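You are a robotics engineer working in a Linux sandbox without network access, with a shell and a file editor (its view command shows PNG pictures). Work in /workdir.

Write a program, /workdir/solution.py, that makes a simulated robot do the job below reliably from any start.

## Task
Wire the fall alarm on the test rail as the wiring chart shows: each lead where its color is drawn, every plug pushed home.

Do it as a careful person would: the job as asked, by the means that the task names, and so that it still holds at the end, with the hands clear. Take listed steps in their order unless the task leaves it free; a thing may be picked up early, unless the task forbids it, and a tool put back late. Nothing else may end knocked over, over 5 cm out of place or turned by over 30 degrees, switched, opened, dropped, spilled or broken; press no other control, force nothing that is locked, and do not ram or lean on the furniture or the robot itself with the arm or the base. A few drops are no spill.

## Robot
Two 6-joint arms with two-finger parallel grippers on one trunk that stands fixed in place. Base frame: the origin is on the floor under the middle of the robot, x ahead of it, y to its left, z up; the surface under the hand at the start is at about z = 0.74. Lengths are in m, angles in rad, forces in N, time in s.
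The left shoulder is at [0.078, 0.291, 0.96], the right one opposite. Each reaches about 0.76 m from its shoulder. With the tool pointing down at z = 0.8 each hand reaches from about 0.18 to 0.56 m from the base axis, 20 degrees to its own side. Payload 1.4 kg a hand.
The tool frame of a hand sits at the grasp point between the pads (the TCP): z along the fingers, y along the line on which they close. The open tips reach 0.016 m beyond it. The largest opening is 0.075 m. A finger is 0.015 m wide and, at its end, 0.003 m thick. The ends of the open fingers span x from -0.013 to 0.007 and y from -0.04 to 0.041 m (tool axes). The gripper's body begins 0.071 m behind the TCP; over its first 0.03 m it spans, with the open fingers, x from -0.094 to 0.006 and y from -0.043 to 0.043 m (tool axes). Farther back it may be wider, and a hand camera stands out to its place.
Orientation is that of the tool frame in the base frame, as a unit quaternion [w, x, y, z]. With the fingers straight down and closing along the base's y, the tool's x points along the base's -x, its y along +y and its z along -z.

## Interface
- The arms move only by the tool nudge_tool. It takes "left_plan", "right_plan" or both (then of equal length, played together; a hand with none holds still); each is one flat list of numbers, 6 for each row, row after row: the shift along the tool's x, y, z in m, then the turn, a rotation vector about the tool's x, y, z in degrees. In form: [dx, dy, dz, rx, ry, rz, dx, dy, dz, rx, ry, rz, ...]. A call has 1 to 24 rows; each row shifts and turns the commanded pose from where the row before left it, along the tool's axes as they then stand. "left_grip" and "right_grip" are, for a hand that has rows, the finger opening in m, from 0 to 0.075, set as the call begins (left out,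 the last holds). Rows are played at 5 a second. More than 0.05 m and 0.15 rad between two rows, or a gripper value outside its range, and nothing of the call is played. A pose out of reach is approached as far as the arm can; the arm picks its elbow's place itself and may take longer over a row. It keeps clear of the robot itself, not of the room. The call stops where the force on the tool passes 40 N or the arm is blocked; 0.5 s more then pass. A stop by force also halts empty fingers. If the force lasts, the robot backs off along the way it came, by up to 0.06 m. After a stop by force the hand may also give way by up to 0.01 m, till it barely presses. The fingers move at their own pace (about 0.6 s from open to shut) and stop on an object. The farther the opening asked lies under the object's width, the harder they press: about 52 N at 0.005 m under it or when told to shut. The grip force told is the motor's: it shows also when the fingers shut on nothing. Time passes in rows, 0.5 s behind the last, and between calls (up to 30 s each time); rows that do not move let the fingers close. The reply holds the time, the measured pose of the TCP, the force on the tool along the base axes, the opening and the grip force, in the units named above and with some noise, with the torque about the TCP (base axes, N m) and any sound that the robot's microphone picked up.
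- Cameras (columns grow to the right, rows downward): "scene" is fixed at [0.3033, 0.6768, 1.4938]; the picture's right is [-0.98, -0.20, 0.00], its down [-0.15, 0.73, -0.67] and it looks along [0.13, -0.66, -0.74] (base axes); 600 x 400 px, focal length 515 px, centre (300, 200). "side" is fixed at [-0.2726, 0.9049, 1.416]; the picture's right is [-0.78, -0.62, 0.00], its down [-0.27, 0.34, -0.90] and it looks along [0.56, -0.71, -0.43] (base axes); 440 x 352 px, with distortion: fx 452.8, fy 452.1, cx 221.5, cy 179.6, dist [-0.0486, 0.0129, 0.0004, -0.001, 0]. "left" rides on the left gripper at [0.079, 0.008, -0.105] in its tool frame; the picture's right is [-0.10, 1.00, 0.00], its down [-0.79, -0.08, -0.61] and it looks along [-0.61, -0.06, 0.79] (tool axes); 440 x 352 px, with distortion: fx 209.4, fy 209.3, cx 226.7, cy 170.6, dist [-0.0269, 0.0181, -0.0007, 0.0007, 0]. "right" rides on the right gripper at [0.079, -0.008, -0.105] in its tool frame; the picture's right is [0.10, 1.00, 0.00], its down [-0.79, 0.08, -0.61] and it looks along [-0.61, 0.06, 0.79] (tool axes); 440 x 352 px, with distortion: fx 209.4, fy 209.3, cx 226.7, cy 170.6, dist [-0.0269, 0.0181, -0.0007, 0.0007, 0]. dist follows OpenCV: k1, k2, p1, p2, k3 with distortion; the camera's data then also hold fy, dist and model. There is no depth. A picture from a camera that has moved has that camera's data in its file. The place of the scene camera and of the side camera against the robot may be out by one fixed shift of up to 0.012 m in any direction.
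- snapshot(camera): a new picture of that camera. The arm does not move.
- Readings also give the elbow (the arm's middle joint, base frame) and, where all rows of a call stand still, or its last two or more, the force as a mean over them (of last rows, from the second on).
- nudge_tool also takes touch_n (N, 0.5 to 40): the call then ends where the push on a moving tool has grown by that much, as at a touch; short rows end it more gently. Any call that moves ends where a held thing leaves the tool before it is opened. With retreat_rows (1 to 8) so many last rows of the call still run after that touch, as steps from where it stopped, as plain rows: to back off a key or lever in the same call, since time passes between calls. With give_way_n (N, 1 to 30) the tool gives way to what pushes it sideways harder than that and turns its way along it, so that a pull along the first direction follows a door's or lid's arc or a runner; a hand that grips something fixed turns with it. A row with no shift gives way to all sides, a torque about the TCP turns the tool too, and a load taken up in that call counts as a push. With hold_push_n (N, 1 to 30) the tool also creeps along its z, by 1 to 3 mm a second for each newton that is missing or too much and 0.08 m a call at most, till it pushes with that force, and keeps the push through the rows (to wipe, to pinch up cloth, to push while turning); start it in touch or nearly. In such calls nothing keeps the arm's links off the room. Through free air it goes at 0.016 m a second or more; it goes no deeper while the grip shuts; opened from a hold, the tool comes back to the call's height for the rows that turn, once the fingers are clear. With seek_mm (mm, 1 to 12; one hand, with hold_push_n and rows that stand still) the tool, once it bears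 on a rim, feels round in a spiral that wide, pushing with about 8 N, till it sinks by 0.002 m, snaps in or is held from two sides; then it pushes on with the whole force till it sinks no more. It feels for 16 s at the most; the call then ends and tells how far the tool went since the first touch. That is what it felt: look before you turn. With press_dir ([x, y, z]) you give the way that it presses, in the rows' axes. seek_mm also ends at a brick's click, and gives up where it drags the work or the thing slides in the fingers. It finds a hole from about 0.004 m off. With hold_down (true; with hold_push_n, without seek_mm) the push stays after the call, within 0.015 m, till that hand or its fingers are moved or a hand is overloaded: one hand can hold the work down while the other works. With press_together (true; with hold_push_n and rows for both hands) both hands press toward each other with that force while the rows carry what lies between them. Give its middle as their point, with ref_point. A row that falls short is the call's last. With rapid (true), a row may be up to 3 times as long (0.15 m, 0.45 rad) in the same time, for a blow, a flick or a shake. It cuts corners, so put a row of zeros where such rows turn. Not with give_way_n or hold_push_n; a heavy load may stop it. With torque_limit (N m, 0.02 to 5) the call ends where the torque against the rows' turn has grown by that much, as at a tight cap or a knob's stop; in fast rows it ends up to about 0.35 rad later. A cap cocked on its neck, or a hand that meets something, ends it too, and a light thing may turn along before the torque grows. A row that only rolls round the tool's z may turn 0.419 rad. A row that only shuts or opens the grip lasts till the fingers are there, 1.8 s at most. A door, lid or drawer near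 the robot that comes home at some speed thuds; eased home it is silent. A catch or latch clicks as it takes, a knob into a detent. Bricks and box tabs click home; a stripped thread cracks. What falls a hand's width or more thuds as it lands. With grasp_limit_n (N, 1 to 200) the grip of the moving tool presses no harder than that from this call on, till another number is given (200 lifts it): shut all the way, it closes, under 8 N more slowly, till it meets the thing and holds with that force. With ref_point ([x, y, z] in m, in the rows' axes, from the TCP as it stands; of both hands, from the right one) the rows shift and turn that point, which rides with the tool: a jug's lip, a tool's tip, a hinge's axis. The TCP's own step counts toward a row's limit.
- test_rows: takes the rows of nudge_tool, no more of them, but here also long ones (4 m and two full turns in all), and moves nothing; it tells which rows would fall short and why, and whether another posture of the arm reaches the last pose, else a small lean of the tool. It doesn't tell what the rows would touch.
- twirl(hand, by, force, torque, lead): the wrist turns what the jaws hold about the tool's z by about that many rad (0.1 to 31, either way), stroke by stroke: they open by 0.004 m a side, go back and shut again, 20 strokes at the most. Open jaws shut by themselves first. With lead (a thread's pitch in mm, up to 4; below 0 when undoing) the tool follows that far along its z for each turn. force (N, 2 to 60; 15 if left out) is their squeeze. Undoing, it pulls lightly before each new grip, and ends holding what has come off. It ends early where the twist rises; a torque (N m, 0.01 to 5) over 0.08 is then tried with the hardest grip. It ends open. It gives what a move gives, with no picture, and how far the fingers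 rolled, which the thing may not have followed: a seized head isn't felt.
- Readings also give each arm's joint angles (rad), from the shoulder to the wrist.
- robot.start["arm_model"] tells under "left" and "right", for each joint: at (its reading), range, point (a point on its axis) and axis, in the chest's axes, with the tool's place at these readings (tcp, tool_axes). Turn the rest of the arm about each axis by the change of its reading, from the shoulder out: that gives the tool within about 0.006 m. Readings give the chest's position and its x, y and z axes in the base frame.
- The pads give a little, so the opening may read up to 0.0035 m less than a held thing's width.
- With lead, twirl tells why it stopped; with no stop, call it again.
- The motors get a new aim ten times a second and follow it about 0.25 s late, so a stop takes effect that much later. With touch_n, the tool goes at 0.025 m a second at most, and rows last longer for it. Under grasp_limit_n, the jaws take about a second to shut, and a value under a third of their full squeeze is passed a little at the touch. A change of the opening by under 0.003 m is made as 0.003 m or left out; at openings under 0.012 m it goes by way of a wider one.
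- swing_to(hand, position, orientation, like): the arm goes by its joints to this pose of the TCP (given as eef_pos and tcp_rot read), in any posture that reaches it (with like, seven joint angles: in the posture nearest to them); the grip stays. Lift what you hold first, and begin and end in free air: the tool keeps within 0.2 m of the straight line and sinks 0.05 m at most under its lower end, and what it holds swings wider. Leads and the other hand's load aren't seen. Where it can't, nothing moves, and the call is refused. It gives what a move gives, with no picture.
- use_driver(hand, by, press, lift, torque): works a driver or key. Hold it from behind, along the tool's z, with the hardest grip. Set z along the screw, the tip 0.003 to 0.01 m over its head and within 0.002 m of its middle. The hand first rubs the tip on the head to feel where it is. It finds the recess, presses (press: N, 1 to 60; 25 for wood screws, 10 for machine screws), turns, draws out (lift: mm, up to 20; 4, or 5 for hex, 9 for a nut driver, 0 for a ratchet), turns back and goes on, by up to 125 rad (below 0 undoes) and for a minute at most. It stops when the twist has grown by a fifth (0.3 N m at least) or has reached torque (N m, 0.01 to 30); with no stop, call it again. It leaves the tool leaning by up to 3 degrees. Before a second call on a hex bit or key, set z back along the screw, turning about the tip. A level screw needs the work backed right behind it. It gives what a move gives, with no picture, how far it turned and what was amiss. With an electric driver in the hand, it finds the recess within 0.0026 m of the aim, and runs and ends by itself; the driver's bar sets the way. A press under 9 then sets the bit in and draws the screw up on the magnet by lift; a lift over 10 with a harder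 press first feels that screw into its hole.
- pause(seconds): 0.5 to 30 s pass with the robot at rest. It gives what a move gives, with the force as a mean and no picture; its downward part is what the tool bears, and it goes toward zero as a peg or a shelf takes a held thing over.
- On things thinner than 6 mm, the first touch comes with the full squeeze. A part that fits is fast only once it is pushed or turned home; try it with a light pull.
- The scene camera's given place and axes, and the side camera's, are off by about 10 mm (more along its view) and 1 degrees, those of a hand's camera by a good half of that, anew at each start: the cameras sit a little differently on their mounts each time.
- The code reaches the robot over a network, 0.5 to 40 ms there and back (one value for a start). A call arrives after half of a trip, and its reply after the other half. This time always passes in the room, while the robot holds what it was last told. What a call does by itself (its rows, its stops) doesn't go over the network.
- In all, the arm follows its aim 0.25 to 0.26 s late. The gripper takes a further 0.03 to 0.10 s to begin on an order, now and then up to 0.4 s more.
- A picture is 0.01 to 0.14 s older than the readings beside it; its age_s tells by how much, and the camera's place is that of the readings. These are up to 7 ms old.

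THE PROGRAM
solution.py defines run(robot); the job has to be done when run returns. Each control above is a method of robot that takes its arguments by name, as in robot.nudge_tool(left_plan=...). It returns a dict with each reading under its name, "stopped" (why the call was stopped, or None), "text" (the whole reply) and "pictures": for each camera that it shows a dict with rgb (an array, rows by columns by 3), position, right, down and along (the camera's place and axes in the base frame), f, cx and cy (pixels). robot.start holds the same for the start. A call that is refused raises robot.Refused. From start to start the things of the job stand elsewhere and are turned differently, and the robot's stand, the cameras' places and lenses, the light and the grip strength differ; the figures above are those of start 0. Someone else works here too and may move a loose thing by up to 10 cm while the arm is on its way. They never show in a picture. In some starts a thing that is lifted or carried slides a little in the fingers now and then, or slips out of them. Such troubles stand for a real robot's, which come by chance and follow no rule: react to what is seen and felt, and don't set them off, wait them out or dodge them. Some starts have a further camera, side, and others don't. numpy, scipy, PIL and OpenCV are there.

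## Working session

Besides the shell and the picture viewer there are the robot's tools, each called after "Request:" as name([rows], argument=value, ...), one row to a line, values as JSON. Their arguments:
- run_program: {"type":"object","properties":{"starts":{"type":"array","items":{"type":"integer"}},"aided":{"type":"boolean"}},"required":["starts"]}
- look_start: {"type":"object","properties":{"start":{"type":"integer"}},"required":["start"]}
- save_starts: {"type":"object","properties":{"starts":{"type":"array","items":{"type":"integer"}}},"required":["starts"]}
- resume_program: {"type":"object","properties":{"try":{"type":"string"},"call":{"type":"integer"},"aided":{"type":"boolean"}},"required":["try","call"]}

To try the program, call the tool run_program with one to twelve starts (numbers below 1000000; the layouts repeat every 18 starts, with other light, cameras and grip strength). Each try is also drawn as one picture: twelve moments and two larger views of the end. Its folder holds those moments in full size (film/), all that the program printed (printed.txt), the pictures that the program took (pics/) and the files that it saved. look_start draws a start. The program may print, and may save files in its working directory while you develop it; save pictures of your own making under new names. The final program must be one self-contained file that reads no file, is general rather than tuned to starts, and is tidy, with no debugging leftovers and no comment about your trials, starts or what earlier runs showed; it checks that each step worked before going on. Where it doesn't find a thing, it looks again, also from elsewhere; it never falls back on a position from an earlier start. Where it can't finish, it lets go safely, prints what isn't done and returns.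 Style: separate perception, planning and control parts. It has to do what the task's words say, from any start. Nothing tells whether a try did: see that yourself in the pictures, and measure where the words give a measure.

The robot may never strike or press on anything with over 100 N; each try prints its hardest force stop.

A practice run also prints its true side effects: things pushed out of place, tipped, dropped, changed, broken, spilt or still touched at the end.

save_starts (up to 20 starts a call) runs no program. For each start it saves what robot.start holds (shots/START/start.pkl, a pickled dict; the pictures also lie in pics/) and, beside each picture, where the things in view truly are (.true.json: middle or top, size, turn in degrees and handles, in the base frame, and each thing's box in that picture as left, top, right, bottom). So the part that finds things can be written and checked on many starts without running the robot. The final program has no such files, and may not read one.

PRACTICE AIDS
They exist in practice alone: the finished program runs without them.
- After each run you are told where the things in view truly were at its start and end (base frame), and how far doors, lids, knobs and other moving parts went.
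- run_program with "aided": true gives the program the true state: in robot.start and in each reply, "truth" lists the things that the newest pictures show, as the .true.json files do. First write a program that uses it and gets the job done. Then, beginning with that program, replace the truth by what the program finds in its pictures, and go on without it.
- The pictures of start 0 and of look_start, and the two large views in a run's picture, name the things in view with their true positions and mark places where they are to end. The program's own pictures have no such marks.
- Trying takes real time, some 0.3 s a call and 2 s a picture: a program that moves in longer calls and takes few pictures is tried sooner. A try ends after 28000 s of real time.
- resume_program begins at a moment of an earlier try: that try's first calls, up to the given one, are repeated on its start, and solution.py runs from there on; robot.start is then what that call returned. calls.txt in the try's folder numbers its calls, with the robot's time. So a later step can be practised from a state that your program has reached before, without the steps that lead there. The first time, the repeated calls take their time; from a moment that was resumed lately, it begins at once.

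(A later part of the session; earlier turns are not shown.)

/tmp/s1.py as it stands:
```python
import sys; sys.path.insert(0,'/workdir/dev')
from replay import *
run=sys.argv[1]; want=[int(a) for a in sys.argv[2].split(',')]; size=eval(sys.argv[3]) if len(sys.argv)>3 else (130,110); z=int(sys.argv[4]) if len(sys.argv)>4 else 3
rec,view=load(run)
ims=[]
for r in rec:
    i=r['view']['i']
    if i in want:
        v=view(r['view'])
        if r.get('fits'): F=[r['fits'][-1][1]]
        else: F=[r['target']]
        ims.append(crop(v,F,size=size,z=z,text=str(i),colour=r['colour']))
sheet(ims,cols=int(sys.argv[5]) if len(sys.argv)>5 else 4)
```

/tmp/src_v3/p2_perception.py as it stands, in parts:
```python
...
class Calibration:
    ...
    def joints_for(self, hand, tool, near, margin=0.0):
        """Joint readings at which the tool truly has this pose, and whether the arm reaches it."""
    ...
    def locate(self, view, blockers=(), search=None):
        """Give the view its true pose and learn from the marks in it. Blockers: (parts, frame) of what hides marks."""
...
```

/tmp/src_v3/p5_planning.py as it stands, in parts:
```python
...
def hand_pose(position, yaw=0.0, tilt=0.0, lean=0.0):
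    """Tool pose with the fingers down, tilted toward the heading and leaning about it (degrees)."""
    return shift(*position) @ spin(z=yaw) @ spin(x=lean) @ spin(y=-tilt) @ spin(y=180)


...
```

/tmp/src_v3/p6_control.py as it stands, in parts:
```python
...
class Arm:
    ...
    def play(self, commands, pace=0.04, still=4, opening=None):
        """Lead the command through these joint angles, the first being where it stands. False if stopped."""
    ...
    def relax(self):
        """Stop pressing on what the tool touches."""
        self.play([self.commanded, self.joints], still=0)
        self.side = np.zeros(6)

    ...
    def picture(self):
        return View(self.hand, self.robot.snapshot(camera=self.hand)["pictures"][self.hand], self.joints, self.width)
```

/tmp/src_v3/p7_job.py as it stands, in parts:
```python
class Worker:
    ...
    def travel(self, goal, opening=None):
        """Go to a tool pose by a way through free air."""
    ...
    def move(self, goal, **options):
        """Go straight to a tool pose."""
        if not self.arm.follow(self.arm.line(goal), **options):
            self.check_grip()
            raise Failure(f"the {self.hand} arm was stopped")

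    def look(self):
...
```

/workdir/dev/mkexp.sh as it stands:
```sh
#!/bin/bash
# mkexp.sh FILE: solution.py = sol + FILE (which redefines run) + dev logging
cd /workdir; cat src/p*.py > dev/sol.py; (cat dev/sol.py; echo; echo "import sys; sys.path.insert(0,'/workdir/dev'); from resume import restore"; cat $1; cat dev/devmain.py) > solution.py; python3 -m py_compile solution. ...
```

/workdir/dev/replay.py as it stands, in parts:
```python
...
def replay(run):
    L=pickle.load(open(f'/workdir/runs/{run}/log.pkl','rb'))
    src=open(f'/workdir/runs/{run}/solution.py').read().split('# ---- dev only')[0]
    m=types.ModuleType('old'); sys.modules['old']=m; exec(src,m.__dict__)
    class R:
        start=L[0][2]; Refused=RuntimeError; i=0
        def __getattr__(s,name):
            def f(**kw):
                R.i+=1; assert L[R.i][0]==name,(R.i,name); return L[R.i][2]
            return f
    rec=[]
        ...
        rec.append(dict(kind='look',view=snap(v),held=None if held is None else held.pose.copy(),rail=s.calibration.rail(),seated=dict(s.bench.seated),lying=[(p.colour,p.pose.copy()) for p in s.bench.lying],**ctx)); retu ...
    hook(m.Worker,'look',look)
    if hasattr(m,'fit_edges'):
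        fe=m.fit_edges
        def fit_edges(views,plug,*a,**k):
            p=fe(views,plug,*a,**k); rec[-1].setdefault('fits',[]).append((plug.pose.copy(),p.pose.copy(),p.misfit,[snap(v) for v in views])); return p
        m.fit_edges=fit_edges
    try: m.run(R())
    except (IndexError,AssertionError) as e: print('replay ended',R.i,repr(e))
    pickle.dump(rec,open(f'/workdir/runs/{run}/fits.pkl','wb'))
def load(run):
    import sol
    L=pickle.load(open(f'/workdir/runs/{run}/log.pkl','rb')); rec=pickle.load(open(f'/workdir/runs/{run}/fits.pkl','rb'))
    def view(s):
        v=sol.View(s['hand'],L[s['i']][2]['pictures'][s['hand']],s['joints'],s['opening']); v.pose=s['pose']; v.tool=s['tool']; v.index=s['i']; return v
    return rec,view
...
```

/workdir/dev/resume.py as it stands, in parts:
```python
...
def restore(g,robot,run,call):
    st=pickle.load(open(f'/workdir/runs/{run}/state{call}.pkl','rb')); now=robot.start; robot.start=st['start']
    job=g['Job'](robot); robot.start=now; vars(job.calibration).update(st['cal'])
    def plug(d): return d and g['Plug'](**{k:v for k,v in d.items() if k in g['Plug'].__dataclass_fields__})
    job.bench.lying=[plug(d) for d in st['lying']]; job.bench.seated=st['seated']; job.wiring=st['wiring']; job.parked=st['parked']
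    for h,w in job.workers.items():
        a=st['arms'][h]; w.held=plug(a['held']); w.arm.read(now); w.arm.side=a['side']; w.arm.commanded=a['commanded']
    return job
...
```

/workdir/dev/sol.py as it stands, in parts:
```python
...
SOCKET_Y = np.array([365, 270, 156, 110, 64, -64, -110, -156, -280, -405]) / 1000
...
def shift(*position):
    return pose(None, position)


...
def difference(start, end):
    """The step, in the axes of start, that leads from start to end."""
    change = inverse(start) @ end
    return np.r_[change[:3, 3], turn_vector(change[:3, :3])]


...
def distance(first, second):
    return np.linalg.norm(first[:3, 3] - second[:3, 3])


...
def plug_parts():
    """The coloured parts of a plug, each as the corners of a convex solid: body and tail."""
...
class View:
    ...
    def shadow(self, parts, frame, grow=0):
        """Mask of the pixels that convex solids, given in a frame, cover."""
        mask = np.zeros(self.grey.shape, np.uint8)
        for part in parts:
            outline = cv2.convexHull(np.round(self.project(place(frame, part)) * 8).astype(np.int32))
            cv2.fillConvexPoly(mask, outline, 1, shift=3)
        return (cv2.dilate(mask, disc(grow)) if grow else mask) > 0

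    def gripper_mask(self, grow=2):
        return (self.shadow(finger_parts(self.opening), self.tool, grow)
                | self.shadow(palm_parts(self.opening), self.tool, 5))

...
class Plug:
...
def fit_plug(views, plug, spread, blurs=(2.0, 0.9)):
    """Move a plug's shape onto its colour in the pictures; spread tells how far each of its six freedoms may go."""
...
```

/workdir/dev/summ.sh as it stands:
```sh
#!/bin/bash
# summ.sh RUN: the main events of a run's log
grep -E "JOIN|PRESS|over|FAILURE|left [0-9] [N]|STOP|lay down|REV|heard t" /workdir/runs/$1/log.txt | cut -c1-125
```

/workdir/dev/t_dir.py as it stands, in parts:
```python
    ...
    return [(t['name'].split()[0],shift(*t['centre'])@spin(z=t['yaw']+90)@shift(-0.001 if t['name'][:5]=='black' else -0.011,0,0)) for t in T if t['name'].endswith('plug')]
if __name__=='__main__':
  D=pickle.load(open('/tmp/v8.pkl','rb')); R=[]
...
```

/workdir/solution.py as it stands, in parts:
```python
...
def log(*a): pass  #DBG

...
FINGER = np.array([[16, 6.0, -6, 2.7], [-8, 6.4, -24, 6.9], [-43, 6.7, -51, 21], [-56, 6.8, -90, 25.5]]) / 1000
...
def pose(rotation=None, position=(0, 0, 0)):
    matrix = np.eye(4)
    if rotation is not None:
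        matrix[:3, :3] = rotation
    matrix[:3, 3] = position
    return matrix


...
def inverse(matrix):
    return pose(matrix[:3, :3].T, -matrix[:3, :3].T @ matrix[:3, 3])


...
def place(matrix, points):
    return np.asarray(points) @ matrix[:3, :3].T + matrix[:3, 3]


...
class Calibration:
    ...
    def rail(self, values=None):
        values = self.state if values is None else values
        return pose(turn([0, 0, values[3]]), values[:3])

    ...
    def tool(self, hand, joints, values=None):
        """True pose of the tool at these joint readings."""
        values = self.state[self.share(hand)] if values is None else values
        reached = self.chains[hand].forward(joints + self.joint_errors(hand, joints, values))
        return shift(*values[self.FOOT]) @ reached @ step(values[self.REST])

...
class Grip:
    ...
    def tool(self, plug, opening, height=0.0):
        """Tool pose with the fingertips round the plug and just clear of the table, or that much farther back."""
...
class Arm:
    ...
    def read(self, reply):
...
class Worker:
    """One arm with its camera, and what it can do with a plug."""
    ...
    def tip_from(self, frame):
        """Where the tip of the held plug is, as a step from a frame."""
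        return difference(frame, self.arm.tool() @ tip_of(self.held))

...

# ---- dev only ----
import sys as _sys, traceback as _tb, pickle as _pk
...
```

```bash
cd /workdir; cat > dev/pushes.py <<'E'
"""replay runs; for each push: tool pose in the rail frame after each stroke -> runs/X/pushes.pkl"""
import sys,pickle,types,numpy as np,os
def replay(run):
    L=pickle.load(open(f'/workdir/runs/{run}/log.pkl','rb'))
    src=open(f'/workdir/runs/{run}/solution.py').read().split('# ---- dev only')[0]
    m=types.ModuleType('old'); sys.modules['old']=m; exec(src,m.__dict__)
    class R:
        start=L[0][2]; Refused=RuntimeError; i=0
        def __getattr__(s,name):
            def f(**kw):
                R.i+=1; assert L[R.i][0]==name,(R.i,name); return L[R.i][2]
            return f
    rec=[]; old=m.Worker.stroke
    def stroke(s,mouth,feed,force,down):
        old(s,mouth,feed,force,down)
        y=(m.inverse(s.calibration.rail())@mouth)[1,3]
        rec.append(dict(i=R.i,hand=s.hand,colour=s.held.colour,socket=int(np.argmin(abs(m.SOCKET_Y-y))),tool=m.inverse(mouth)@s.arm.tool(),held=s.held.pose.copy(),tip=s.tip_from(mouth),force=force,down=down,feed=feed,snapped=s.arm.snapped,stopped=L[R.i][2]['stopped'],joints=s.arm.joints.copy()))
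    m.Worker.stroke=stroke
    try: m.run(R())
    except (IndexError,AssertionError) as e: print('replay ended',R.i,repr(e))
    pickle.dump(rec,open(f'/workdir/runs/{run}/pushes.pkl','wb'))
if __name__=='__main__':
    for r in sys.argv[1:]:
        if not os.path.exists(f'/workdir/runs/{r}/pushes.pkl'): replay(r)
E
(time (python3 dev/pushes.py 017_start22 017_start23 017_start24 >/dev/null & python3 dev/pushes.py 017_start25 017_start26 017_start27 > /dev/null; wait)) 2>&1 | grep real
cat > /tmp/p1.py <<'E'
import pickle,sys,numpy as np
sys.path.insert(0,'/workdir/dev'); import sol
rows=[]
for run in sys.argv[1:]:
    rec=pickle.load(open(f'/workdir/runs/{run}/pushes.pkl','rb'))
    groups=[]
    for r in rec:
        if groups and groups[-1][-1]['i']>=r['i']-1: groups[-1].append(r)
        else: groups.append([r])
    for g in groups:
        r=g[-1]; T=r['tool']; top=0.082 if 2<=r['socket']<=7 else 0.052
        a,b=sol.place(T,[[-0.006,0,0.016],[-0.090,0,-0.056]])
        hull=a[0]+(b[0]-a[0])*(top-a[2])/(b[2]-a[2])
        F=sol.place(T,np.c_[sol.FINGER[:,2],np.zeros(4),sol.FINGER[:,0]])
        own=max(F[F[:,2]<top,0].max(),np.interp(top,F[:,2],F[:,0]))
        tilt=np.degrees(np.arcsin(T[0,2]))
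        rows.append((hull*1e3,f"{run[-2:]} {r['i']:4d} {r['hand'][0]} {r['colour']:6s} s{r['socket']} tcp {T[0,3]*1e3:6.1f} {T[2,3]*1e3:5.1f} tilt {tilt:4.1f} hull {hull*1e3:5.1f} model {own*1e3:5.1f} depth {r['tip'][0]*1e3:5.1f} n={len(g)} snap={int(r['snapped'])} stops={sum(bool(x['stopped']) for x in g)}"))
for _,t in sorted(rows,reverse=True)[:30]: print(t)
print([t for _,t in sorted(rows,reverse=True)[30:] if 'stops=0' not in t or 'snap=0' in t])
E
python3 /tmp/p1.py 017_start2{2,3,4,5,6,7}
```

```text
real	2m44.606s
22  271 l red    s6 tcp  -19.2  11.3 tilt 39.4 hull   9.5 model  -3.9 depth  36.4 n=7 snap=0 stops=6
26  217 r yellow s5 tcp  -20.4  11.6 tilt 39.2 hull   8.5 model  -5.0 depth  37.3 n=3 snap=1 stops=0
27  215 r yellow s5 tcp  -19.6  13.7 tilt 40.0 hull   8.1 model  -4.7 depth  33.9 n=7 snap=0 stops=6
23   54 l red    s6 tcp  -18.9  14.5 tilt 40.6 hull   7.8 model  -3.9 depth  35.4 n=3 snap=1 stops=0
24  204 r red    s6 tcp  -21.8  11.6 tilt 38.7 hull   7.8 model  -5.7 depth  34.9 n=3 snap=1 stops=0
25   71 l green  s3 tcp  -21.0  11.8 tilt 39.4 hull   7.6 model  -6.0 depth  34.7 n=3 snap=1 stops=0
23  373 l yellow s4 tcp  -20.3  10.9 tilt 40.4 hull   7.3 model  -5.4 depth  37.6 n=3 snap=1 stops=0
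26  186 r red    s6 tcp  -19.7  11.3 tilt 40.9 hull   7.1 model  -4.7 depth  35.5 n=3 snap=1 stops=0
22  371 r yellow s4 tcp  -22.1  10.9 tilt 39.1 hull   7.1 model  -6.2 depth  35.3 n=3 snap=1 stops=0
27  231 r yellow s5 tcp  -22.8  10.0 tilt 38.8 hull   7.0 model  -5.8 depth  35.5 n=3 snap=1 stops=0
26  136 r black  s7 tcp  -21.6  12.3 tilt 39.4 hull   7.0 model  -6.8 depth  15.7 n=3 snap=1 stops=0
25  295 r yellow s5 tcp  -21.4  11.2 tilt 39.8 hull   6.8 model  -6.5 depth  31.1 n=3 snap=1 stops=0
22  233 r yellow s5 tcp  -23.1  10.8 tilt 38.6 hull   6.8 model  -6.3 depth  34.3 n=3 snap=1 stops=0
24   73 l green  s3 tcp  -20.7  10.3 tilt 40.5 hull   6.7 model  -5.8 depth  29.8 n=3 snap=1 stops=0
22  324 l blue   s2 tcp  -18.2  11.1 tilt 42.5 hull   6.6 model  -3.0 depth  35.0 n=3 snap=1 stops=1
23   88 r black  s7 tcp  -25.3  14.4 tilt 36.8 hull   6.3 model  -8.4 depth  14.5 n=3 snap=1 stops=0
23  257 l blue   s2 tcp  -23.0  11.7 tilt 39.4 hull   5.8 model  -7.8 depth  34.5 n=3 snap=1 stops=0
26  345 r yellow s4 tcp  -24.2  12.3 tilt 38.3 hull   5.8 model  -8.0 depth  36.2 n=3 snap=1 stops=0
25  358 r yellow s4 tcp  -24.8  12.3 tilt 37.9 hull   5.8 model  -8.0 depth  34.5 n=3 snap=1 stops=0
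24  268 l blue   s2 tcp  -22.3  10.5 tilt 40.1 hull   5.6 model  -7.4 depth  33.3 n=3 snap=1 stops=0
27   49 r black  s7 tcp  -20.2  11.8 tilt 41.8 hull   5.4 model  -5.1 depth  13.5 n=3 snap=1 stops=0
27  294 l green  s3 tcp  -23.9  12.5 tilt 38.9 hull   5.3 model  -8.6 depth  34.3 n=3 snap=1 stops=0
23  320 r yellow s5 tcp  -26.4  11.4 tilt 37.3 hull   5.2 model  -8.1 depth  33.1 n=3 snap=1 stops=0
27  112 r red    s6 tcp  -26.2  11.4 tilt 37.5 hull   5.1 model  -8.3 depth  33.8 n=3 snap=1 stops=0
24  235 r black  s7 tcp  -23.6  11.3 tilt 39.5 hull   5.0 model  -8.4 depth  14.3 n=3 snap=1 stops=0
25  101 r red    s6 tcp  -23.8  13.3 tilt 39.2 hull   4.9 model  -9.0 depth  34.0 n=3 snap=1 stops=0
25  225 r black  s7 tcp  -24.4  12.3 tilt 39.0 hull   4.7 model  -9.1 depth  15.4 n=3 snap=1 stops=0
27  353 r yellow s4 tcp  -23.7  11.6 tilt 39.7 hull   4.6 model  -8.8 depth  35.3 n=3 snap=1 stops=0
23  123 l green  s3 tcp  -22.1  11.2 tilt 41.0 hull   4.6 model  -7.0 depth  33.9 n=3 snap=1 stops=0
22  199 l green  s3 tcp  -23.0  11.6 tilt 40.4 hull   4.4 model  -8.0 depth  34.3 n=3 snap=1 stops=0
['27  604 r red    s8 tcp  -63.7   8.6 tilt 35.9 hull -36.8 model -48.2 depth  -6.1 n=2 snap=0 stops=0']
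```

```bash
cd /workdir; head -20 runs/017_start27/log.txt | cut -c1-120; sed -n 20,30p runs/017_start27/calls.txt | cut -c1-100; cat dev/devmain.py
```

```text
11 survey left [24, 21, 4, 0, 18] [536.4 -22.2 779.5  -0.7]
13    look left 4 [-1.2 -0.  -0.9  0.1 -0.2  0. ]
13 chart ('blue', 'green', 'blue', 'green', 'yellow', 'yellow', 'red', 'black', 'red', 'black')
24 survey right [26, 19, 8, 0, 13] [535.8 -24.7 779.5   0. ]
24 JOIN black 7 [ -46.5 -240.3  -32. ] 84 t=42
26    look right 14 [-1.  -0.6 -2.5 -0.2  0.   0.2]
26   over [ -47.5 -242.3  -32. ] 84 misfit 0.03 ('right', 40, 0, 0, 0.0)
28    look right 0 [ 0.3 -0.   0.6  0.   0.  -0. ]
28    free [-0.6  0.3 -1.4 -5.2 -4.   0.4] misfit 0.09
28    seen [-1.7  0.3 -1.   0.   0.   1.5] misfit 0.13
28    lying [ 1.4  0.4  0.  -0.6 -0.6 -1.9] misfit 0.12
30    look right 0 [ 0. -0.  0.  0.  0. -0.]
30    lying [ 4.8  0.9 -2.   1.5 -2.8 -1.7] misfit 0.09
30    correct [ 7.   3.4 11.3 -0.7 -2.2  0.4]
33    look right 0 [ 0. -0.  0.  0.  0. -0.]
33    lying [ 1.4  0.7 -0.1 -0.3 -0.5 -2.6] misfit 0.14
33    hand off [ 3.6 -1.3  0.3]
34    closed 0.0143 [ 3.5  0.  12.3]
36    look right 0 [ 0. -0.  0.  0.  0. -0.]
36    held [ 1.5 -0.2 -0.1  0.2 -0.8  0.1] misfit 0.13 width 0.0141
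20 36.2 s snapshot
21 39.8 s nudge_tool
22 39.8 s snapshot
23 42.3 s nudge_tool
24 42.3 s snapshot
25 53.9 s nudge_tool
26 53.9 s snapshot
27 59.5 s nudge_tool
28 59.5 s snapshot
29 61.5 s nudge_tool
30 61.5 s snapshot


# ---- dev only ----
import sys as _sys, traceback as _tb, pickle as _pk
_sys.path.insert(0,'/workdir/dev')
_run=run
def run(robot):
    from rec import Rec
    np.set_printoptions(suppress=True,linewidth=220,precision=1)
    f=open('log.txt','w'); robot=Rec(robot)
    def _log(*a): print('%d'%(len(robot.log)-1),*a,file=f,flush=True)
    globals()['log']=_log
    try: _run(robot)
    except Exception: _tb.print_exc()
    robot.save()
```

```bash
cd /workdir; python3 dev/resume.py 017_start27 24; cat > /tmp/e3.py <<'E'
def run(robot):
    job=restore(globals(),robot,'017_start27',24); w=job.workers['right']; a=w.arm; rail=lambda: job.calibration.rail()
    for y,tilt,z in ((-0.087,34,.012),(-0.087,38,.012),(-0.087,41,.012),(-0.087,44,.012),(-0.087,50,.012),(-0.30,34,.012),(-0.30,41,.012)):
        P=lambda x: rail()@hand_pose([x,y,z],tilt=tilt)
        w.travel(P(-0.07),0.014); w.look(); w.move(P(-0.05),pace=0.01); w.look()
        out=[]
        for x in (-0.034,-0.030,-0.026,-0.022,-0.018,-0.014,-0.010,-0.006):
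            q=a.joints_for(P(x)); a.side=np.sign(a.joints_for(P(x+0.01))-q); a.play([a.commanded,q+a.SLACK*a.side],pace=0.002,still=3)
            T=inverse(rail())@a.tool(); out.append("%.1f/%.1f/%.1f/%.0f"%(T[0,3]*1e3,T[2,3]*1e3,np.degrees(np.arcsin(T[0,2])),a.force[0]))
        v=a.picture(); n=job.calibration.locate(v); T=inverse(rail())@a.tool()
        print(y,tilt,*out,'| seen',len(v.marks),"%.1f/%.1f/%.1f"%(T[0,3]*1e3,T[2,3]*1e3,np.degrees(np.arcsin(T[0,2]))))
        a.relax(); w.move(P(-0.07),pace=0.01)
E
dev/mkexp.sh /tmp/e3.py
```

```text
(no output)
```

Request:
resume_program(try="017_start27", call=24, aided=true)

```text
start 27: the program ran to its end; ended at 197 s after 105 calls; force stops 0; side effects: none; picture: runs/018_start27/film.png
truly, at the start (base frame, m): blue lead middle [0.273, 0.148, 0.743]; blue plug middle [0.35, 0.039, 0.747], turned -155.0 degrees; blue plug middle [0.305, 0.018, 0.747], turned -155.0 degrees; green lead middle [0.449, 0.275, 0.743]; green plug middle [0.499, 0.151, 0.747], turned -169.0 degrees; green plug middle [0.45, 0.141, 0.747], turned -169.0 degrees; yellow lead middle [0.329, -0.211, 0.743]; yellow plug middle [0.302, -0.081, 0.747], turned 1.0 degrees; yellow plug middle [0.352, -0.08, 0.747], turned 1.0 degrees; red lead middle [0.399, 0.071, 0.743]; red plug middle [0.483, -0.033, 0.747], turned -152.0 degrees; red plug middle [0.439, -0.056, 0.747], turned -152.0 degrees; black lead middle [0.449, -0.384, 0.743]; black plug middle [0.438, -0.261, 0.747], turned -6.0 degrees; black plug middle [0.487, -0.266, 0.747], turned -6.0 degrees
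truly, at the end (base frame, m): blue lead middle [0.273, 0.148, 0.743]; blue plug middle [0.35, 0.039, 0.747], turned -155.0 degrees; blue plug middle [0.305, 0.018, 0.747], turned -155.0 degrees; green lead middle [0.449, 0.275, 0.743]; green plug middle [0.499, 0.151, 0.747], turned -169.0 degrees; green plug middle [0.45, 0.141, 0.747], turned -169.0 degrees; yellow lead middle [0.329, -0.211, 0.743]; yellow plug middle [0.302, -0.081, 0.747], turned 1.0 degrees; yellow plug middle [0.352, -0.08, 0.747], turned 1.0 degrees; red lead middle [0.399, 0.071, 0.743]; red plug middle [0.483, -0.033, 0.747], turned -152.0 degrees; red plug middle [0.439, -0.056, 0.747], turned -152.0 degrees; black lead middle [0.449, -0.384, 0.743]; black plug middle [0.438, -0.261, 0.747], turned -6.0 degrees; black plug middle [0.487, -0.266, 0.747], turned -6.0 degrees; wiring chart middle [0.777, -0.09, 0.873], turned -95.0 degrees
-0.087 34 -36.9/14.6/33.9/-3 -33.2/14.5/33.8/-3 -29.8/14.1/33.7/-3 -28.0/14.3/33.5/-4 -28.9/14.4/32.6/-6 -29.6/14.6/31.7/-8 -30.4/14.9/30.8/-11 -31.4/15.1/29.9/-13 | seen 3 -32.3/15.7/29.9
-0.087 38 -34.8/18.3/38.5/-2 -30.6/18.9/38.6/-2 -26.9/19.4/38.5/-3 -21.9/19.6/38.6/-3 -20.8/19.4/38.2/-4 -21.5/19.4/37.3/-7 -22.4/19.3/36.3/-10 -22.9/19.4/35.5/-11 | seen 4 -24.0/19.9/35.6
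-0.087 41 -34.1/18.8/41.8/-2 -30.8/18.8/41.8/-2 -26.6/18.8/41.8/-2 -21.6/19.1/41.9/-2 -17.7/18.9/41.8/-3 -17.4/19.1/41.1/-5 -18.2/19.0/40.3/-8 -18.9/19.0/39.4/-11 | seen 4 -19.8/19.3/39.4
-0.087 44 -34.2/19.4/44.5/-2 -30.2/19.4/44.5/-2 -26.5/20.1/44.4/-2 -22.5/20.0/44.5/-2 -18.0/20.2/44.5/-2 -16.6/20.1/44.2/-3 -16.4/20.0/43.5/-5 -16.0/20.2/42.6/-7 | seen 4 -16.7/20.1/42.7
-0.087 50 -34.8/18.1/50.5/-2 -29.5/19.1/50.9/-2 -25.4/19.2/50.9/-2 -21.4/19.6/50.9/-2 -17.5/19.2/50.9/-2 -17.0/19.4/50.3/-4 -16.8/19.6/49.5/-8 -16.4/19.6/48.9/-11 | seen 4 -17.4/19.7/48.9
-0.3 34 -36.7/12.1/33.7/-2 -33.3/12.1/33.7/-2 -29.5/11.7/33.6/-3 -24.8/12.6/33.8/-2 -21.1/11.8/33.8/-2 -21.4/11.9/33.0/-4 -21.8/12.1/32.1/-7 -22.2/12.5/31.1/-8 | seen 4 -22.8/12.6/31.1
-0.3 41 -33.3/16.2/41.5/-2 -29.4/16.0/41.6/-2 -25.3/16.2/41.6/-2 -22.0/16.6/41.6/-2 -17.3/17.0/41.7/-2 -16.1/16.9/41.1/-3 -15.6/15.8/40.3/-5 -16.2/13.0/39.2/-7 | seen 4 -17.2/12.6/39.3
```

```bash
cd /workdir; dev/summ.sh 017_start22 | grep -v "tail cover" | sed -n '/^330/,$p' | cut -c1-110; python3 - <<'E'
import pickle
rec=pickle.load(open('/workdir/runs/017_start22/fits.pkl','rb'))
print([r['view']['i'] for r in rec if 328<=r['view']['i']<=500])
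E
```

```text
330   over [-207.9 -104.1  -32. ] -106 misfit 0.06 ('left', 20, 0, 0, 0.0)
341 FAILURE the fingers are held up
341 JOIN yellow 4 [-215.8    9.5  -32. ] 81 t=629
344   over [-215.6    8.8  -32. ] 82 misfit 0.02 ('right', 40, 0, 0, 0.0)
375 JOIN red 8 [-207.2 -104.8  -32. ] -106 t=693
379 FAILURE the plug is no longer where it was
379 JOIN red 8 [-187.8  -21.8  -32. ] -171 t=706
381   over [-187.8  -22.7  -32. ] -171 misfit 0.04 ('left', 0, -17, 0, 0.0)
391 FAILURE the fingers are held up
391 JOIN red 8 [-187.8  -21.1  -32. ] -171 t=725
394   over [-187.2  -22.5  -32. ] -171 misfit 0.04 ('left', 0, 0, 0, 0.034)
406   lay down at [-170.  -30.  -32.] -14.999999999999998
414 JOIN red 8 [-167.2  -39.9  -32. ] -22 t=769
417   over [-167.   -41.6  -32. ] -24 misfit 0.08 ('right', 0, 0, 0, 0.034)
428 FAILURE the fingers are held up
428 JOIN red 8 [-167.6  -41.   -32. ] -23 t=794
430   over [-167.4  -40.7  -32. ] -24 misfit 0.09 ('right', 0, 6, 0, 0.034)
440 FAILURE the fingers have missed the plug
448 JOIN red 8 [-167.4  -43.9  -32. ] -20 t=822
451   over [-168.7  -40.1  -32. ] -23 misfit 0.11 ('right', 0, -6, 0, 0.034)
464 FAILURE the fingers have missed the plug
464 JOIN red 8 [-167.   -41.9  -32. ] -23 t=850
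467   over [-167.   -41.9  -32. ] -23 misfit 0.07 ('right', 0, 0, 0, 0.034)
479 FAILURE the fingers have missed the plug
479 JOIN red 8 [-167.3  -41.1  -32. ] -23 t=879
482   over [-168.1  -40.5  -32. ] -23 misfit 0.08 ('right', 0, 12, 0, 0.034)
493   lay down at [-170.  -90.  -32.] 0.0
500 JOIN red 8 [-168.6 -124.8  -32. ] -71 t=920
502   over [-163.1 -128.9  -32. ] -78 misfit 0.03 ('right', 20, 0, 0, 0.0)
512   lay down at [-170. -150.  -32.] 0.0
519 JOIN red 8 [-165.2 -153.7  -32. ] -13 t=951
521   over [-165.4 -153.   -32. ] -13 misfit 0.02 ('right', 40, 0, 0, 0.0)
[328, 330, 332, 334, 338, 341, 344, 346, 348, 352, 355, 357, 360, 363, 375, 379, 381, 384, 386, 388, 391, 394, 397, 399, 402, 406, 409, 414, 417, 419, 421, 425, 428, 430, 432, 434, 436, 440, 442, 444, 446, 448, 451, 454, 456, 459, 464, 467, 470, 472, 474, 479, 482, 486, 488, 490, 493, 495, 500]
```

```bash
cd /workdir; python3 /tmp/s1.py 017_start22 330,332,338,381,384,388,417,419,425,432,436,474 "(130,110)" 3; sed -n '/^330   over/,/^341 FAIL/p;/^381   over/,/^391 FAIL/p;/^417   over/,/^440 FAIL/p' runs/017_start22/log.txt | grep -v look | cut -c1-100
```

```text
330   over [-207.9 -104.1  -32. ] -106 misfit 0.06 ('left', 20, 0, 0, 0.0)
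332    free [ 0.6  0.3  1.  -0.8 -9.6  0.3] misfit 0.06
332    seen [ 1.   0.1  1.1  0.   0.  -0.4] misfit 0.06
332    lying [ 1.6  0.3  0.  -1.3 -0.5  0.9] misfit 0.23
334    lying [-8.4 -0.2  8.   3.1 -0.4  0.2] misfit 0.52
334    correct [12.9 -3.2 -2.   1.1  0.8  0.2]
335    correct [-2.1  4.1 -1.1 -1.1 -0.6  0.1]
338    lying [ 1.6 -0.4 -1.9 -0.5 -1.6  1.1] misfit 0.52
338    hand off [-6.5  3.7 17.5]
341 FAILURE the fingers are held up
381   over [-187.8  -22.7  -32. ] -171 misfit 0.04 ('left', 0, -17, 0, 0.0)
384    free [-1.8  0.6  4.6  1.3  5.7 -2.3] misfit 0.07
384    seen [-1.8  0.6  4.6  1.3  5.7 -2.3] misfit 0.07
384    lying [-0.  -0.1  0.  -1.   0.6 -0.9] misfit 0.17
386    lying [ 3.2 -1.3 -3.9  0.3 -0.8 -0.4] misfit 0.29
388    lying [ 1.6 -0.8 -2.6  0.8 -1.   0.1] misfit 0.44
388    hand off [-1.   3.5  6.7]
391 FAILURE the fingers are held up
417   over [-167.   -41.6  -32. ] -24 misfit 0.08 ('right', 0, 0, 0, 0.034)
419    free [ -1.   -0.9   5.4 -37.6 -17.8  -3.8] misfit 0.05
419    seen [ -1.   -0.9   5.4 -37.6 -17.8  -3.8] misfit 0.05
419    lying [ 0.   0.1  0.  -1.3 -0.2 -0. ] misfit 0.21
421    lying [-0.8 -0.5  0.6 -0.7  0.6  0.7] misfit 0.35
421    correct [-4.6  3.8 -4.  -1.   0.1 -0.1]
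422    correct [ 1.1 -2.7  2.8  0.5  0.1 -0.1]
425    lying [-1.   1.8 -2.7 -2.5  1.3  1.1] misfit 0.43
425    hand off [ 2.7 -7.6  9.6]
428 FAILURE the fingers are held up
428 JOIN red 8 [-167.6  -41.   -32. ] -23 t=794
430   over [-167.4  -40.7  -32. ] -24 misfit 0.09 ('right', 0, 6, 0, 0.034)
432    free [ -2.8  -2.2  11.8 -31.3  -0.5   2.5] misfit 0.04
432    seen [ -2.8  -2.2  11.8 -31.3  -0.5   2.5] misfit 0.04
432    lying [ 0.3 -0.1  0.  -1.7 -0.4 -0.4] misfit 0.28
434    lying [-0.2 -0.5  0.2 -0.9 -0.5 -0. ] misfit 0.29
436    lying [-0.9 -0.6  0.2 -1.6 -1.  -0.5] misfit 0.32
436    hand off [-0.3 -0.9 -1.6]
437    closed 0.0000 [34.5  0.  11.8]
440 FAILURE the fingers have missed the plug
```

View /workdir/v/m.png

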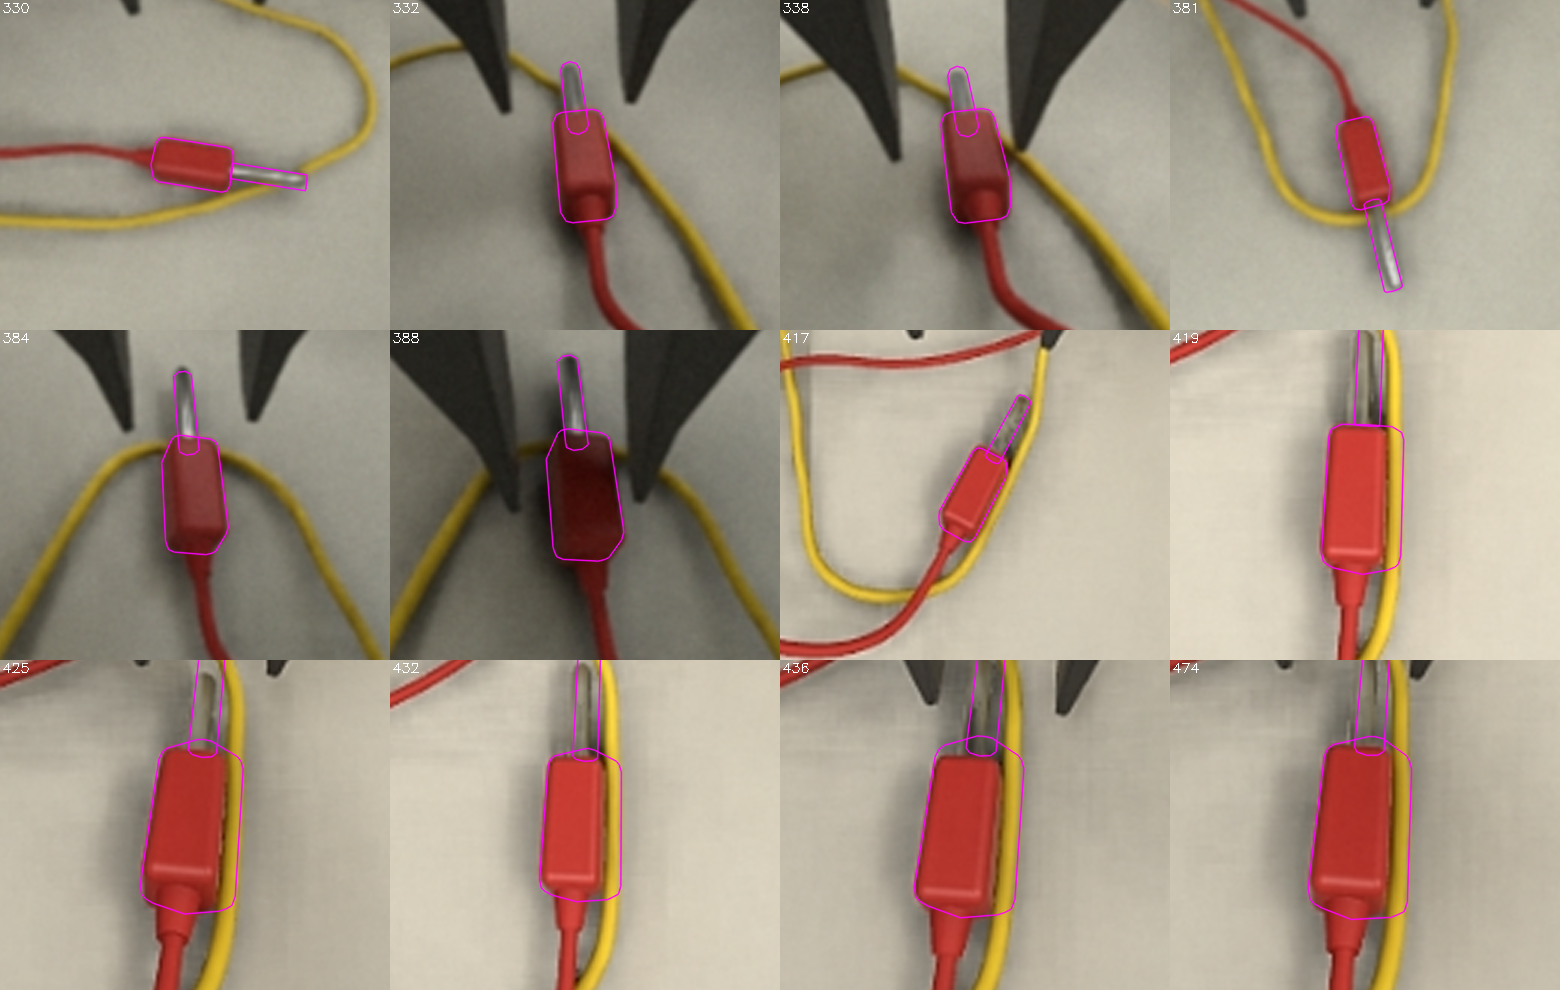

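```bash
cd /workdir; python3 - <<'E'
import pickle,glob,os,re,numpy as np
for r in sorted(glob.glob('runs/0*')):
    p=r+'/log.pkl'
    if os.path.exists(p) and int(r[5:8])>=9:
        L=pickle.load(open(p,'rb')); print(r[5:],len(L),'truth' in L[0][2],end='; ')
        if 'truth' in L[0][2]: T=L[0][2]['truth']
print(); print(T[:3] if isinstance(T,list) else T)
np.set_printoptions(suppress=True,precision=1,linewidth=200)
def nums(l): return np.array(re.search(r'\[(.*?)\]',l).group(1).split(),float)
rows=[]
for r in sorted(glob.glob('runs/017*')):
    cur=None
    for l in open(r+'/log.txt'):
        if 'JOIN' in l or 'PRESS' in l: cur=dict(ly=[],held=[],work=False)
        if cur is None: continue
        if '  over' in l: cur['work']=", 40," in l
        if ' free ' in l: cur['free']=nums(l)
        if ' seen ' in l: cur['seen']=nums(l)
        if ' lying ' in l: cur['ly'].append(nums(l))
        if 'hand off' in l: cur['off']=nums(l)
        if ' held [' in l: cur['held'].append(nums(l))
        if ' push ' in l: cur['depth']=nums(l)[0]%20+(20 if nums(l)[0]<40 and nums(l)[0]%20<9.9 else 0); cur['depth']=nums(l)[0]-(30 if nums(l)[0]>22 else 10)
        if ' left ' in l and 'snapped' in l and cur['work'] and len(cur['ly'])==3: rows.append(cur)
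for k,f in dict(free=lambda c:c['free'],seen=lambda c:c['seen'],ly0=lambda c:c['ly'][0],ly1=lambda c:c['ly'][1],ly2=lambda c:c['ly'][2],off=lambda c:c['off'],held0=lambda c:c['held'][0],heldrest=lambda c:np.sum(c['held'][1:],0),depth=lambda c:[c['depth']]).items():
    a=np.array([f(c) for c in rows]); print(k,len(a),'median',np.median(a,0),'sd',a.std(0))
E
```

```text
009_start0 566 False; 010_start0 389 True; 010_start1 375 True; 010_start2 458 True; 011_start0 16 True; 012_start0 16 True; 013_start0 21 True; 014_start2 445 True; 015_start2 7 False; 016_start3 295 True; 017_start22 559 False; 017_start23 388 False; 017_start24 476 False; 017_start25 373 False; 017_start26 445 False; 017_start27 680 False; 018_start27 106 True; 
[{'name': 'blue lead', 'centre': [0.273, 0.148, 0.743], 'corners': [[0.227, 0.219, 0.742], [0.291, 0.048, 0.747], [0.337, 0.069, 0.747], [0.254, 0.23, 0.742]], 'top_z': 0.748}, {'name': 'blue plug', 'centre': [0.35, 0.039, 0.747], 'size': [0.015, 0.015, 0.07], 'yaw': -155.0, 'tilt': 90, 'foot_top_z': [0.74, 0.755]}, {'name': 'blue plug', 'centre': [0.305, 0.018, 0.747], 'size': [0.015, 0.015, 0.07], 'yaw': -155.0, 'tilt': 90, 'foot_top_z': [0.74, 0.755]}]
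free 58 median [ 0.  -0.2  0.   0.  -1.1  0.3] sd [1.3 0.7 1.6 5.4 4.7 1.5]
seen 58 median [-0.3 -0.1  0.1  0.   0.   0.3] sd [1.2 0.7 1.4 0.1 1.4 0.9]
ly0 58 median [ 0.6  0.1  0.   0.   0.6 -0.1] sd [0.9 0.3 0.  2.2 1.  1.1]
ly1 58 median [ 4.   0.2 -2.2  0.1 -1.2  0.1] sd [2.5 0.6 1.5 2.7 1.1 1.6]
ly2 58 median [ 2.8  0.1 -1.4 -0.1 -0.8 -0.1] sd [2.1 0.8 1.3 2.9 0.9 1.3]
off 58 median [ 0.8 -0.2  0.4] sd [1.7 1.6 1.2]
held0 58 median [ 0.8 -0.1  0.1  0.   0.   0. ] sd [1.6 0.2 1.1 0.4 1.3 0.1]
heldrest 58 median [ 1.1  0.  -0.4 -0.  -0.3  0. ] sd [1.4 0.1 0.8 0.3 1.7 0.1]
depth 58 median [4.3] sd [1.7]
```

```bash
cd /workdir; python3 - <<'E'
import pickle,glob,numpy as np,re
np.set_printoptions(suppress=True,precision=1,linewidth=200)
for r in sorted(glob.glob('runs/017*')):
    rec=pickle.load(open(r+'/pushes.pkl','rb'))
    for h in ('left','right'):
        a=np.array([(x['tip']-[0.01 if x['colour']=='black' else 0.03,0,0,0,0,0])*np.r_[[1e3]*3,[57.3]*3] for x in rec if x['force']==17 and x['hand']==h])
        b=np.array([x['tip']*np.r_[[1e3]*3,[57.3]*3] for x in rec if x['force']==8 and x['hand']==h and x['tip'][0]>0.004])
        print(r[-2:],h[0],len(a),'home',np.median(a,0),a.std(0)[:3],' first',np.median(b,0)[1:3])
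    g=[float(re.search(r'gap (\S+)',l).group(1)) for l in open(r+'/log.txt') if 'seated?' in l]
    print('   gaps',g)
E
```

```text
22 l 4 home [ 4.6 -0.1 -0.5  0.  -0.1  0.2] [0.8 0.6 0.4]  first [-2.2  0.5]
22 r 6 home [ 3.5 -0.  -0.1 -0.4 -0.1 -0.4] [1.2 1.3 0.7]  first [-0.1  0.7]
   gaps [-1.5, -1.0, -1.0, -1.0, -1.0, -0.5, -1.0, -1.0, 0.5, -3.0, -0.5, 0.0, -0.5, 0.0, -1.5, -1.0, -0.5, 0.5, -1.0, -1.0, -1.5]
23 l 6 home [ 5.2  0.2 -0.6  0.2 -0.   0.2] [1.2 0.2 0.6]  first [-1.6  0. ]
23 r 4 home [ 3.7 -0.5 -0.5 -0.5 -0.2 -0.1] [0.6 1.1 0.6]  first [1.6 0.2]
   gaps [0.5, -1.5, -1.5, -1.0, -1.5, -1.0, -1.0, -1.0, -1.5, -1.5, -0.5, -0.5, -2.0, -0.5, -1.0, 0.0, -1.0, -1.0, -1.5, -1.0]
24 l 4 home [ 1.8 -0.2 -0.6  0.5  0.  -0.2] [1.3 0.1 0.6]  first [-2.  -0.2]
24 r 6 home [ 4.9 -0.7 -0.4  0.  -0.1 -0.6] [1.6 0.5 0.4]  first [0.3 0.4]
   gaps [0.0, -0.5, -2.5, -1.0, -1.5, -1.0, -2.0, -0.5, -2.5, -3.0, -2.0, -1.5, -2.0, -0.5, -1.5, -1.5, -1.5, -2.0, -1.0, -2.5]
25 l 4 home [ 3.8 -0.4 -0.6  0.4 -0.2  0.2] [1.  0.4 0.1]  first [-2.3  0.5]
25 r 6 home [ 4.3 -0.1 -0.6 -0.1  0.2  0.1] [2.3 0.5 0.4]  first [1.  0.2]
   gaps [-1.5, -1.0, -1.0, -1.5, 0.0, -2.5, 0.0, 2.5, -0.5, -2.5, -2.0, -2.0, 1.0, -1.0, -2.0, -0.5, -0.5, -2.0, -0.5, -1.5]
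26 l 4 home [ 3.2 -0.6 -1.3  0.  -0.1 -0.1] [1.  0.6 0.8]  first [-0.7 -0.8]
26 r 6 home [ 5.6 -0.2 -1.  -0.4  0.2 -0.3] [0.7 0.5 0.5]  first [1.2 0.2]
   gaps [-1.0, -1.5, -2.0, -2.5, -3.0, -1.0, -1.0, 2.0, -3.0, -1.0, -1.0, -0.5, -0.5, -1.5, -1.5, -1.0, -0.5, -1.5, -0.5, -1.0]
27 l 4 home [ 4.  -0.5 -1.   0.3 -0.  -0.2] [0.8 0.6 0.5]  first [-1.   0.3]
27 r 6 home [ 4.2 -0.1 -0.3 -0.2 -0.1 -0.3] [0.9 1.  0.9]  first [0.9 0.2]
   gaps [-1.0, -1.5, -1.0, -1.0, 2.0, -1.0, -1.0, -1.0, -1.0, 0.0, -1.0, -1.0, -1.5, -1.5, -1.5, -0.5, 0.0, -0.5, -1.5, -0.5, -1.0]
```

```bash
cd /workdir; (python3 dev/replay.py 017_start23 017_start24 >/dev/null & python3 dev/replay.py 017_start25 017_start26 >/dev/null; wait); ls runs/*/fits.pkl
cat > dev/t_rest.py <<'E'
import sys,pickle; sys.path.insert(0,'/workdir/dev')
from replay import *
import sol; from sol import *
np.set_printoptions(suppress=True,precision=1,linewidth=200)
def cases(runs):
    for run in runs:
        rec,view=load(run); over=None
        for k,r in enumerate(rec):
            f=r.get('fits')
            if f and len(f[0][3])==2 and r['held'] is None and f[0][3][0]['i']<r['view']['i'] and len(f)<=2 and not rec[k-1].get('fits'):
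                views=[view(s) for s in f[0][3]]
                for v in views:
                    m=v.gripper_mask(2)
                    for s in r['seated']:
                        F=r['rail']@shift(-0.016,SOCKET_Y[s],0)
                        if place(inverse(v.pose),F[:3,3])[2]>0.03: m|=v.shadow(plug_parts(),F,3)
                    v.hidden=m
                same=[p for c,p in r['lying'] if c==r['colour']]
                if not same: continue
                P=min(same,key=lambda p:distance(p,f[0][0]))
                yield run,r,views,Plug(r['colour'],P)
if __name__=='__main__':
  for run,r,views,plug in cases(sys.argv[1:]):
    b=(4,2,0.9)
    free=fit_plug(views,plug,[0.004,0.003,0.005,0.15,0.2,0.1],b); flat=fit_plug(views,plug,[0.004,0.003,0.0005,0,0,0.1],b)
    d=difference(plug.pose,free.pose)*S
    if abs(d[2])>2.5 or abs(d[3])>15 or flat.misfit>0.2:
        a=[v.pose[:3,3]-plug.pose[:3,3] for v in views]; ang=np.degrees(np.arccos(a[0]@a[1]/np.linalg.norm(a[0])/np.linalg.norm(a[1])))
        print(run[-9:],r['view']['i'],r['colour'],'flat %.2f free %.2f'%(flat.misfit,free.misfit),d,'base %.0f'%ang)
E
cat src/p*.py > dev/sol.py; python3 dev/t_rest.py 014_start2 017_start2{2,3,4,5,6,7}
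```

```text
runs/009_start0/fits.pkl
runs/010_start0/fits.pkl
runs/010_start1/fits.pkl
runs/010_start2/fits.pkl
runs/014_start2/fits.pkl
runs/017_start22/fits.pkl
runs/017_start23/fits.pkl
runs/017_start24/fits.pkl
runs/017_start25/fits.pkl
runs/017_start26/fits.pkl
runs/017_start27/fits.pkl
7_start22 29 green flat 0.05 free 0.06 [ -0.1   0.8  -2.7   1.8 -13.7  -1.7] base 55
7_start22 384 red flat 0.08 free 0.07 [-1.4  0.5  3.8  3.1 -1.1 -0. ] base 54
7_start22 419 red flat 0.10 free 0.05 [ -0.4  -0.1   2.2 -21.   -4.3  -1.2] base 8
7_start22 432 red flat 0.08 free 0.04 [ -1.1  -0.5   4.7 -16.5  -2.2  -0.4] base 5
7_start22 454 red flat 0.07 free 0.05 [ -1.4  -0.9   7.9 -15.   -3.8  -0.6] base 11
7_start22 470 red flat 0.08 free 0.05 [ -2.5   0.1   5.  -17.9  -2.5  -1.7] base 8
7_start22 486 red flat 0.07 free 0.04 [ -1.5  -0.6   5.2 -10.4  -1.4   0. ] base 12
7_start22 523 red flat 0.04 free 0.04 [ 1.3 -0.  -2.5 -1.  -7.2 -1.2] base 39
7_start23 29 red flat 0.05 free 0.05 [  1.7  -0.3  -3.3  -5.5 -10.6  -5.3] base 58
7_start23 329 yellow flat 0.04 free 0.05 [-0.3  1.2  3.8 -2.1 -3.6  0.6] base 42
7_start24 29 black flat 0.18 free 0.16 [-2.7 -1.  -2.7 36.6 -7.8  4.9] base 34
7_start24 410 yellow flat 0.09 free 0.09 [ -3.8  -0.1   3.9 -29.8  -1.2  -2.9] base 41
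7_start24 422 yellow flat 0.07 free 0.03 [ -2.8   1.1   8.5 -20.7   2.8  -0.9] base 13
7_start24 441 yellow flat 0.08 free 0.05 [ -2.   -0.3   3.1 -29.1  -1.9  -2.9] base 42
7_start25 28 black flat 0.16 free 0.15 [-0.9 -2.4 -6.1 36.7 -7.4  4. ] base 34
7_start25 110 green flat 0.05 free 0.04 [ 3.5 -0.2 -2.8 -3.7 -5.2  0.5] base 34
7_start25 304 blue flat 0.06 free 0.06 [-4.2 -0.2  2.6  1.5 -1.2 -0.9] base 48
7_start26 28 black flat 0.06 free 0.04 [  1.2  -2.   -5.8   4.  -10.    2.2] base 50
7_start26 354 red flat 0.07 free 0.07 [-0.9 -1.9  7.2  5.7 -1.8 -0.1] base 41
7_start26 373 red flat 0.09 free 0.03 [-0.6 -1.7  5.8 29.9 -0.9  1.3] base 42
7_start26 388 red flat 0.12 free 0.05 [ 2.3 -0.4  3.4 33.6 -2.6  1.6] base 26
7_start26 408 red flat 0.13 free 0.13 [ -1.5  -1.3   4.4  -1.8 -10.2  -0.3] base 44
7_start27 152 red flat 0.21 free 0.20 [ -0.8  -2.4   1.3 -32.7 -15.2 -16.5] base 41
7_start27 173 red flat 0.28 free 0.12 [ -5.1   4.4   7.2  34.3   7.6 -17.6] base 46
7_start27 303 red flat 0.16 free 0.12 [-4.9  2.  12.8 52.5 -6.8  1.5] base 43
7_start27 315 red flat 0.20 free 0.14 [ -4.3   2.1  10.3 -43.2   3.3  -2.5] base 19
7_start27 391 red flat 0.18 free 0.27 [ 3.1 -2.7 13.4 -2.5 -2.5 13.2] base 68
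7_start27 404 red flat 0.17 free 0.25 [  3.3  -4.3  15.3 -17.6  -5.6   7. ] base 49
7_start27 418 red flat 0.20 free 0.34 [ -0.6  -4.1  17.5 -13.9 -15.5   8.9] base 57
7_start27 424 red flat 0.18 free 0.26 [  1.7  -0.1   6.5 -10.7  28.2  -3.9] base 53
7_start27 430 red flat 0.13 free 0.17 [  7.2  -2.8   6.6 -30.1  12.6  13.4] base 29
7_start27 445 red flat 0.16 free 0.18 [ -1.8  -1.7   7.8  40.8 -19.2  -6.8] base 44
7_start27 450 red flat 0.23 free 0.22 [ -1.3  -3.7  10.1  36.9 -33.5  -2.5] base 60
7_start27 463 red flat 0.14 free 0.14 [ 5.7 -7.2 11.8  4.8 -4.7 -5.9] base 32
7_start27 468 red flat 0.15 free 0.20 [ -0.   -3.5   7.   31.5 -15.9  -5.6] base 40
7_start27 472 red flat 0.24 free 0.13 [ 2.  -1.9  5.5 15.3 15.7  2.7] base 43
7_start27 486 red flat 0.25 free 0.24 [ -5.   -8.6  17.5  19.6 -15.4  -6. ] base 34
7_start27 501 red flat 0.22 free 0.36 [ -4.   -5.8   9.9  14.1 -36.2  -6. ] base 54
7_start27 506 red flat 0.13 free 0.20 [  1.   -1.4   6.   35.6 -17.5  -5. ] base 40
7_start27 511 red flat 0.21 free 0.29 [ -3.5  -4.5   9.4 -26.2 -27.2 -20.5] base 61
7_start27 527 red flat 0.21 free 0.28 [ -3.8  -5.1  10.1 -39.  -24.7 -22.7] base 64
7_start27 542 red flat 0.18 free 0.32 [ -4.9  -4.3   5.7   0.9 -31.2  -8.1] base 58
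7_start27 548 red flat 0.17 free 0.19 [ -3.   -6.5  15.1  20.2 -19.3  -3.1] base 34
7_start27 560 red flat 0.18 free 0.14 [ 1.9 -2.5  4.8 -6.  21.7  7.5] base 43
7_start27 581 red flat 0.14 free 0.12 [  0.6  -0.1  -1.4  28.6 -20.4   2.1] base 38
7_start27 618 red flat 0.22 free 0.14 [ 6.6  0.1  5.6 13.9 19.1 -6.1] base 23
```

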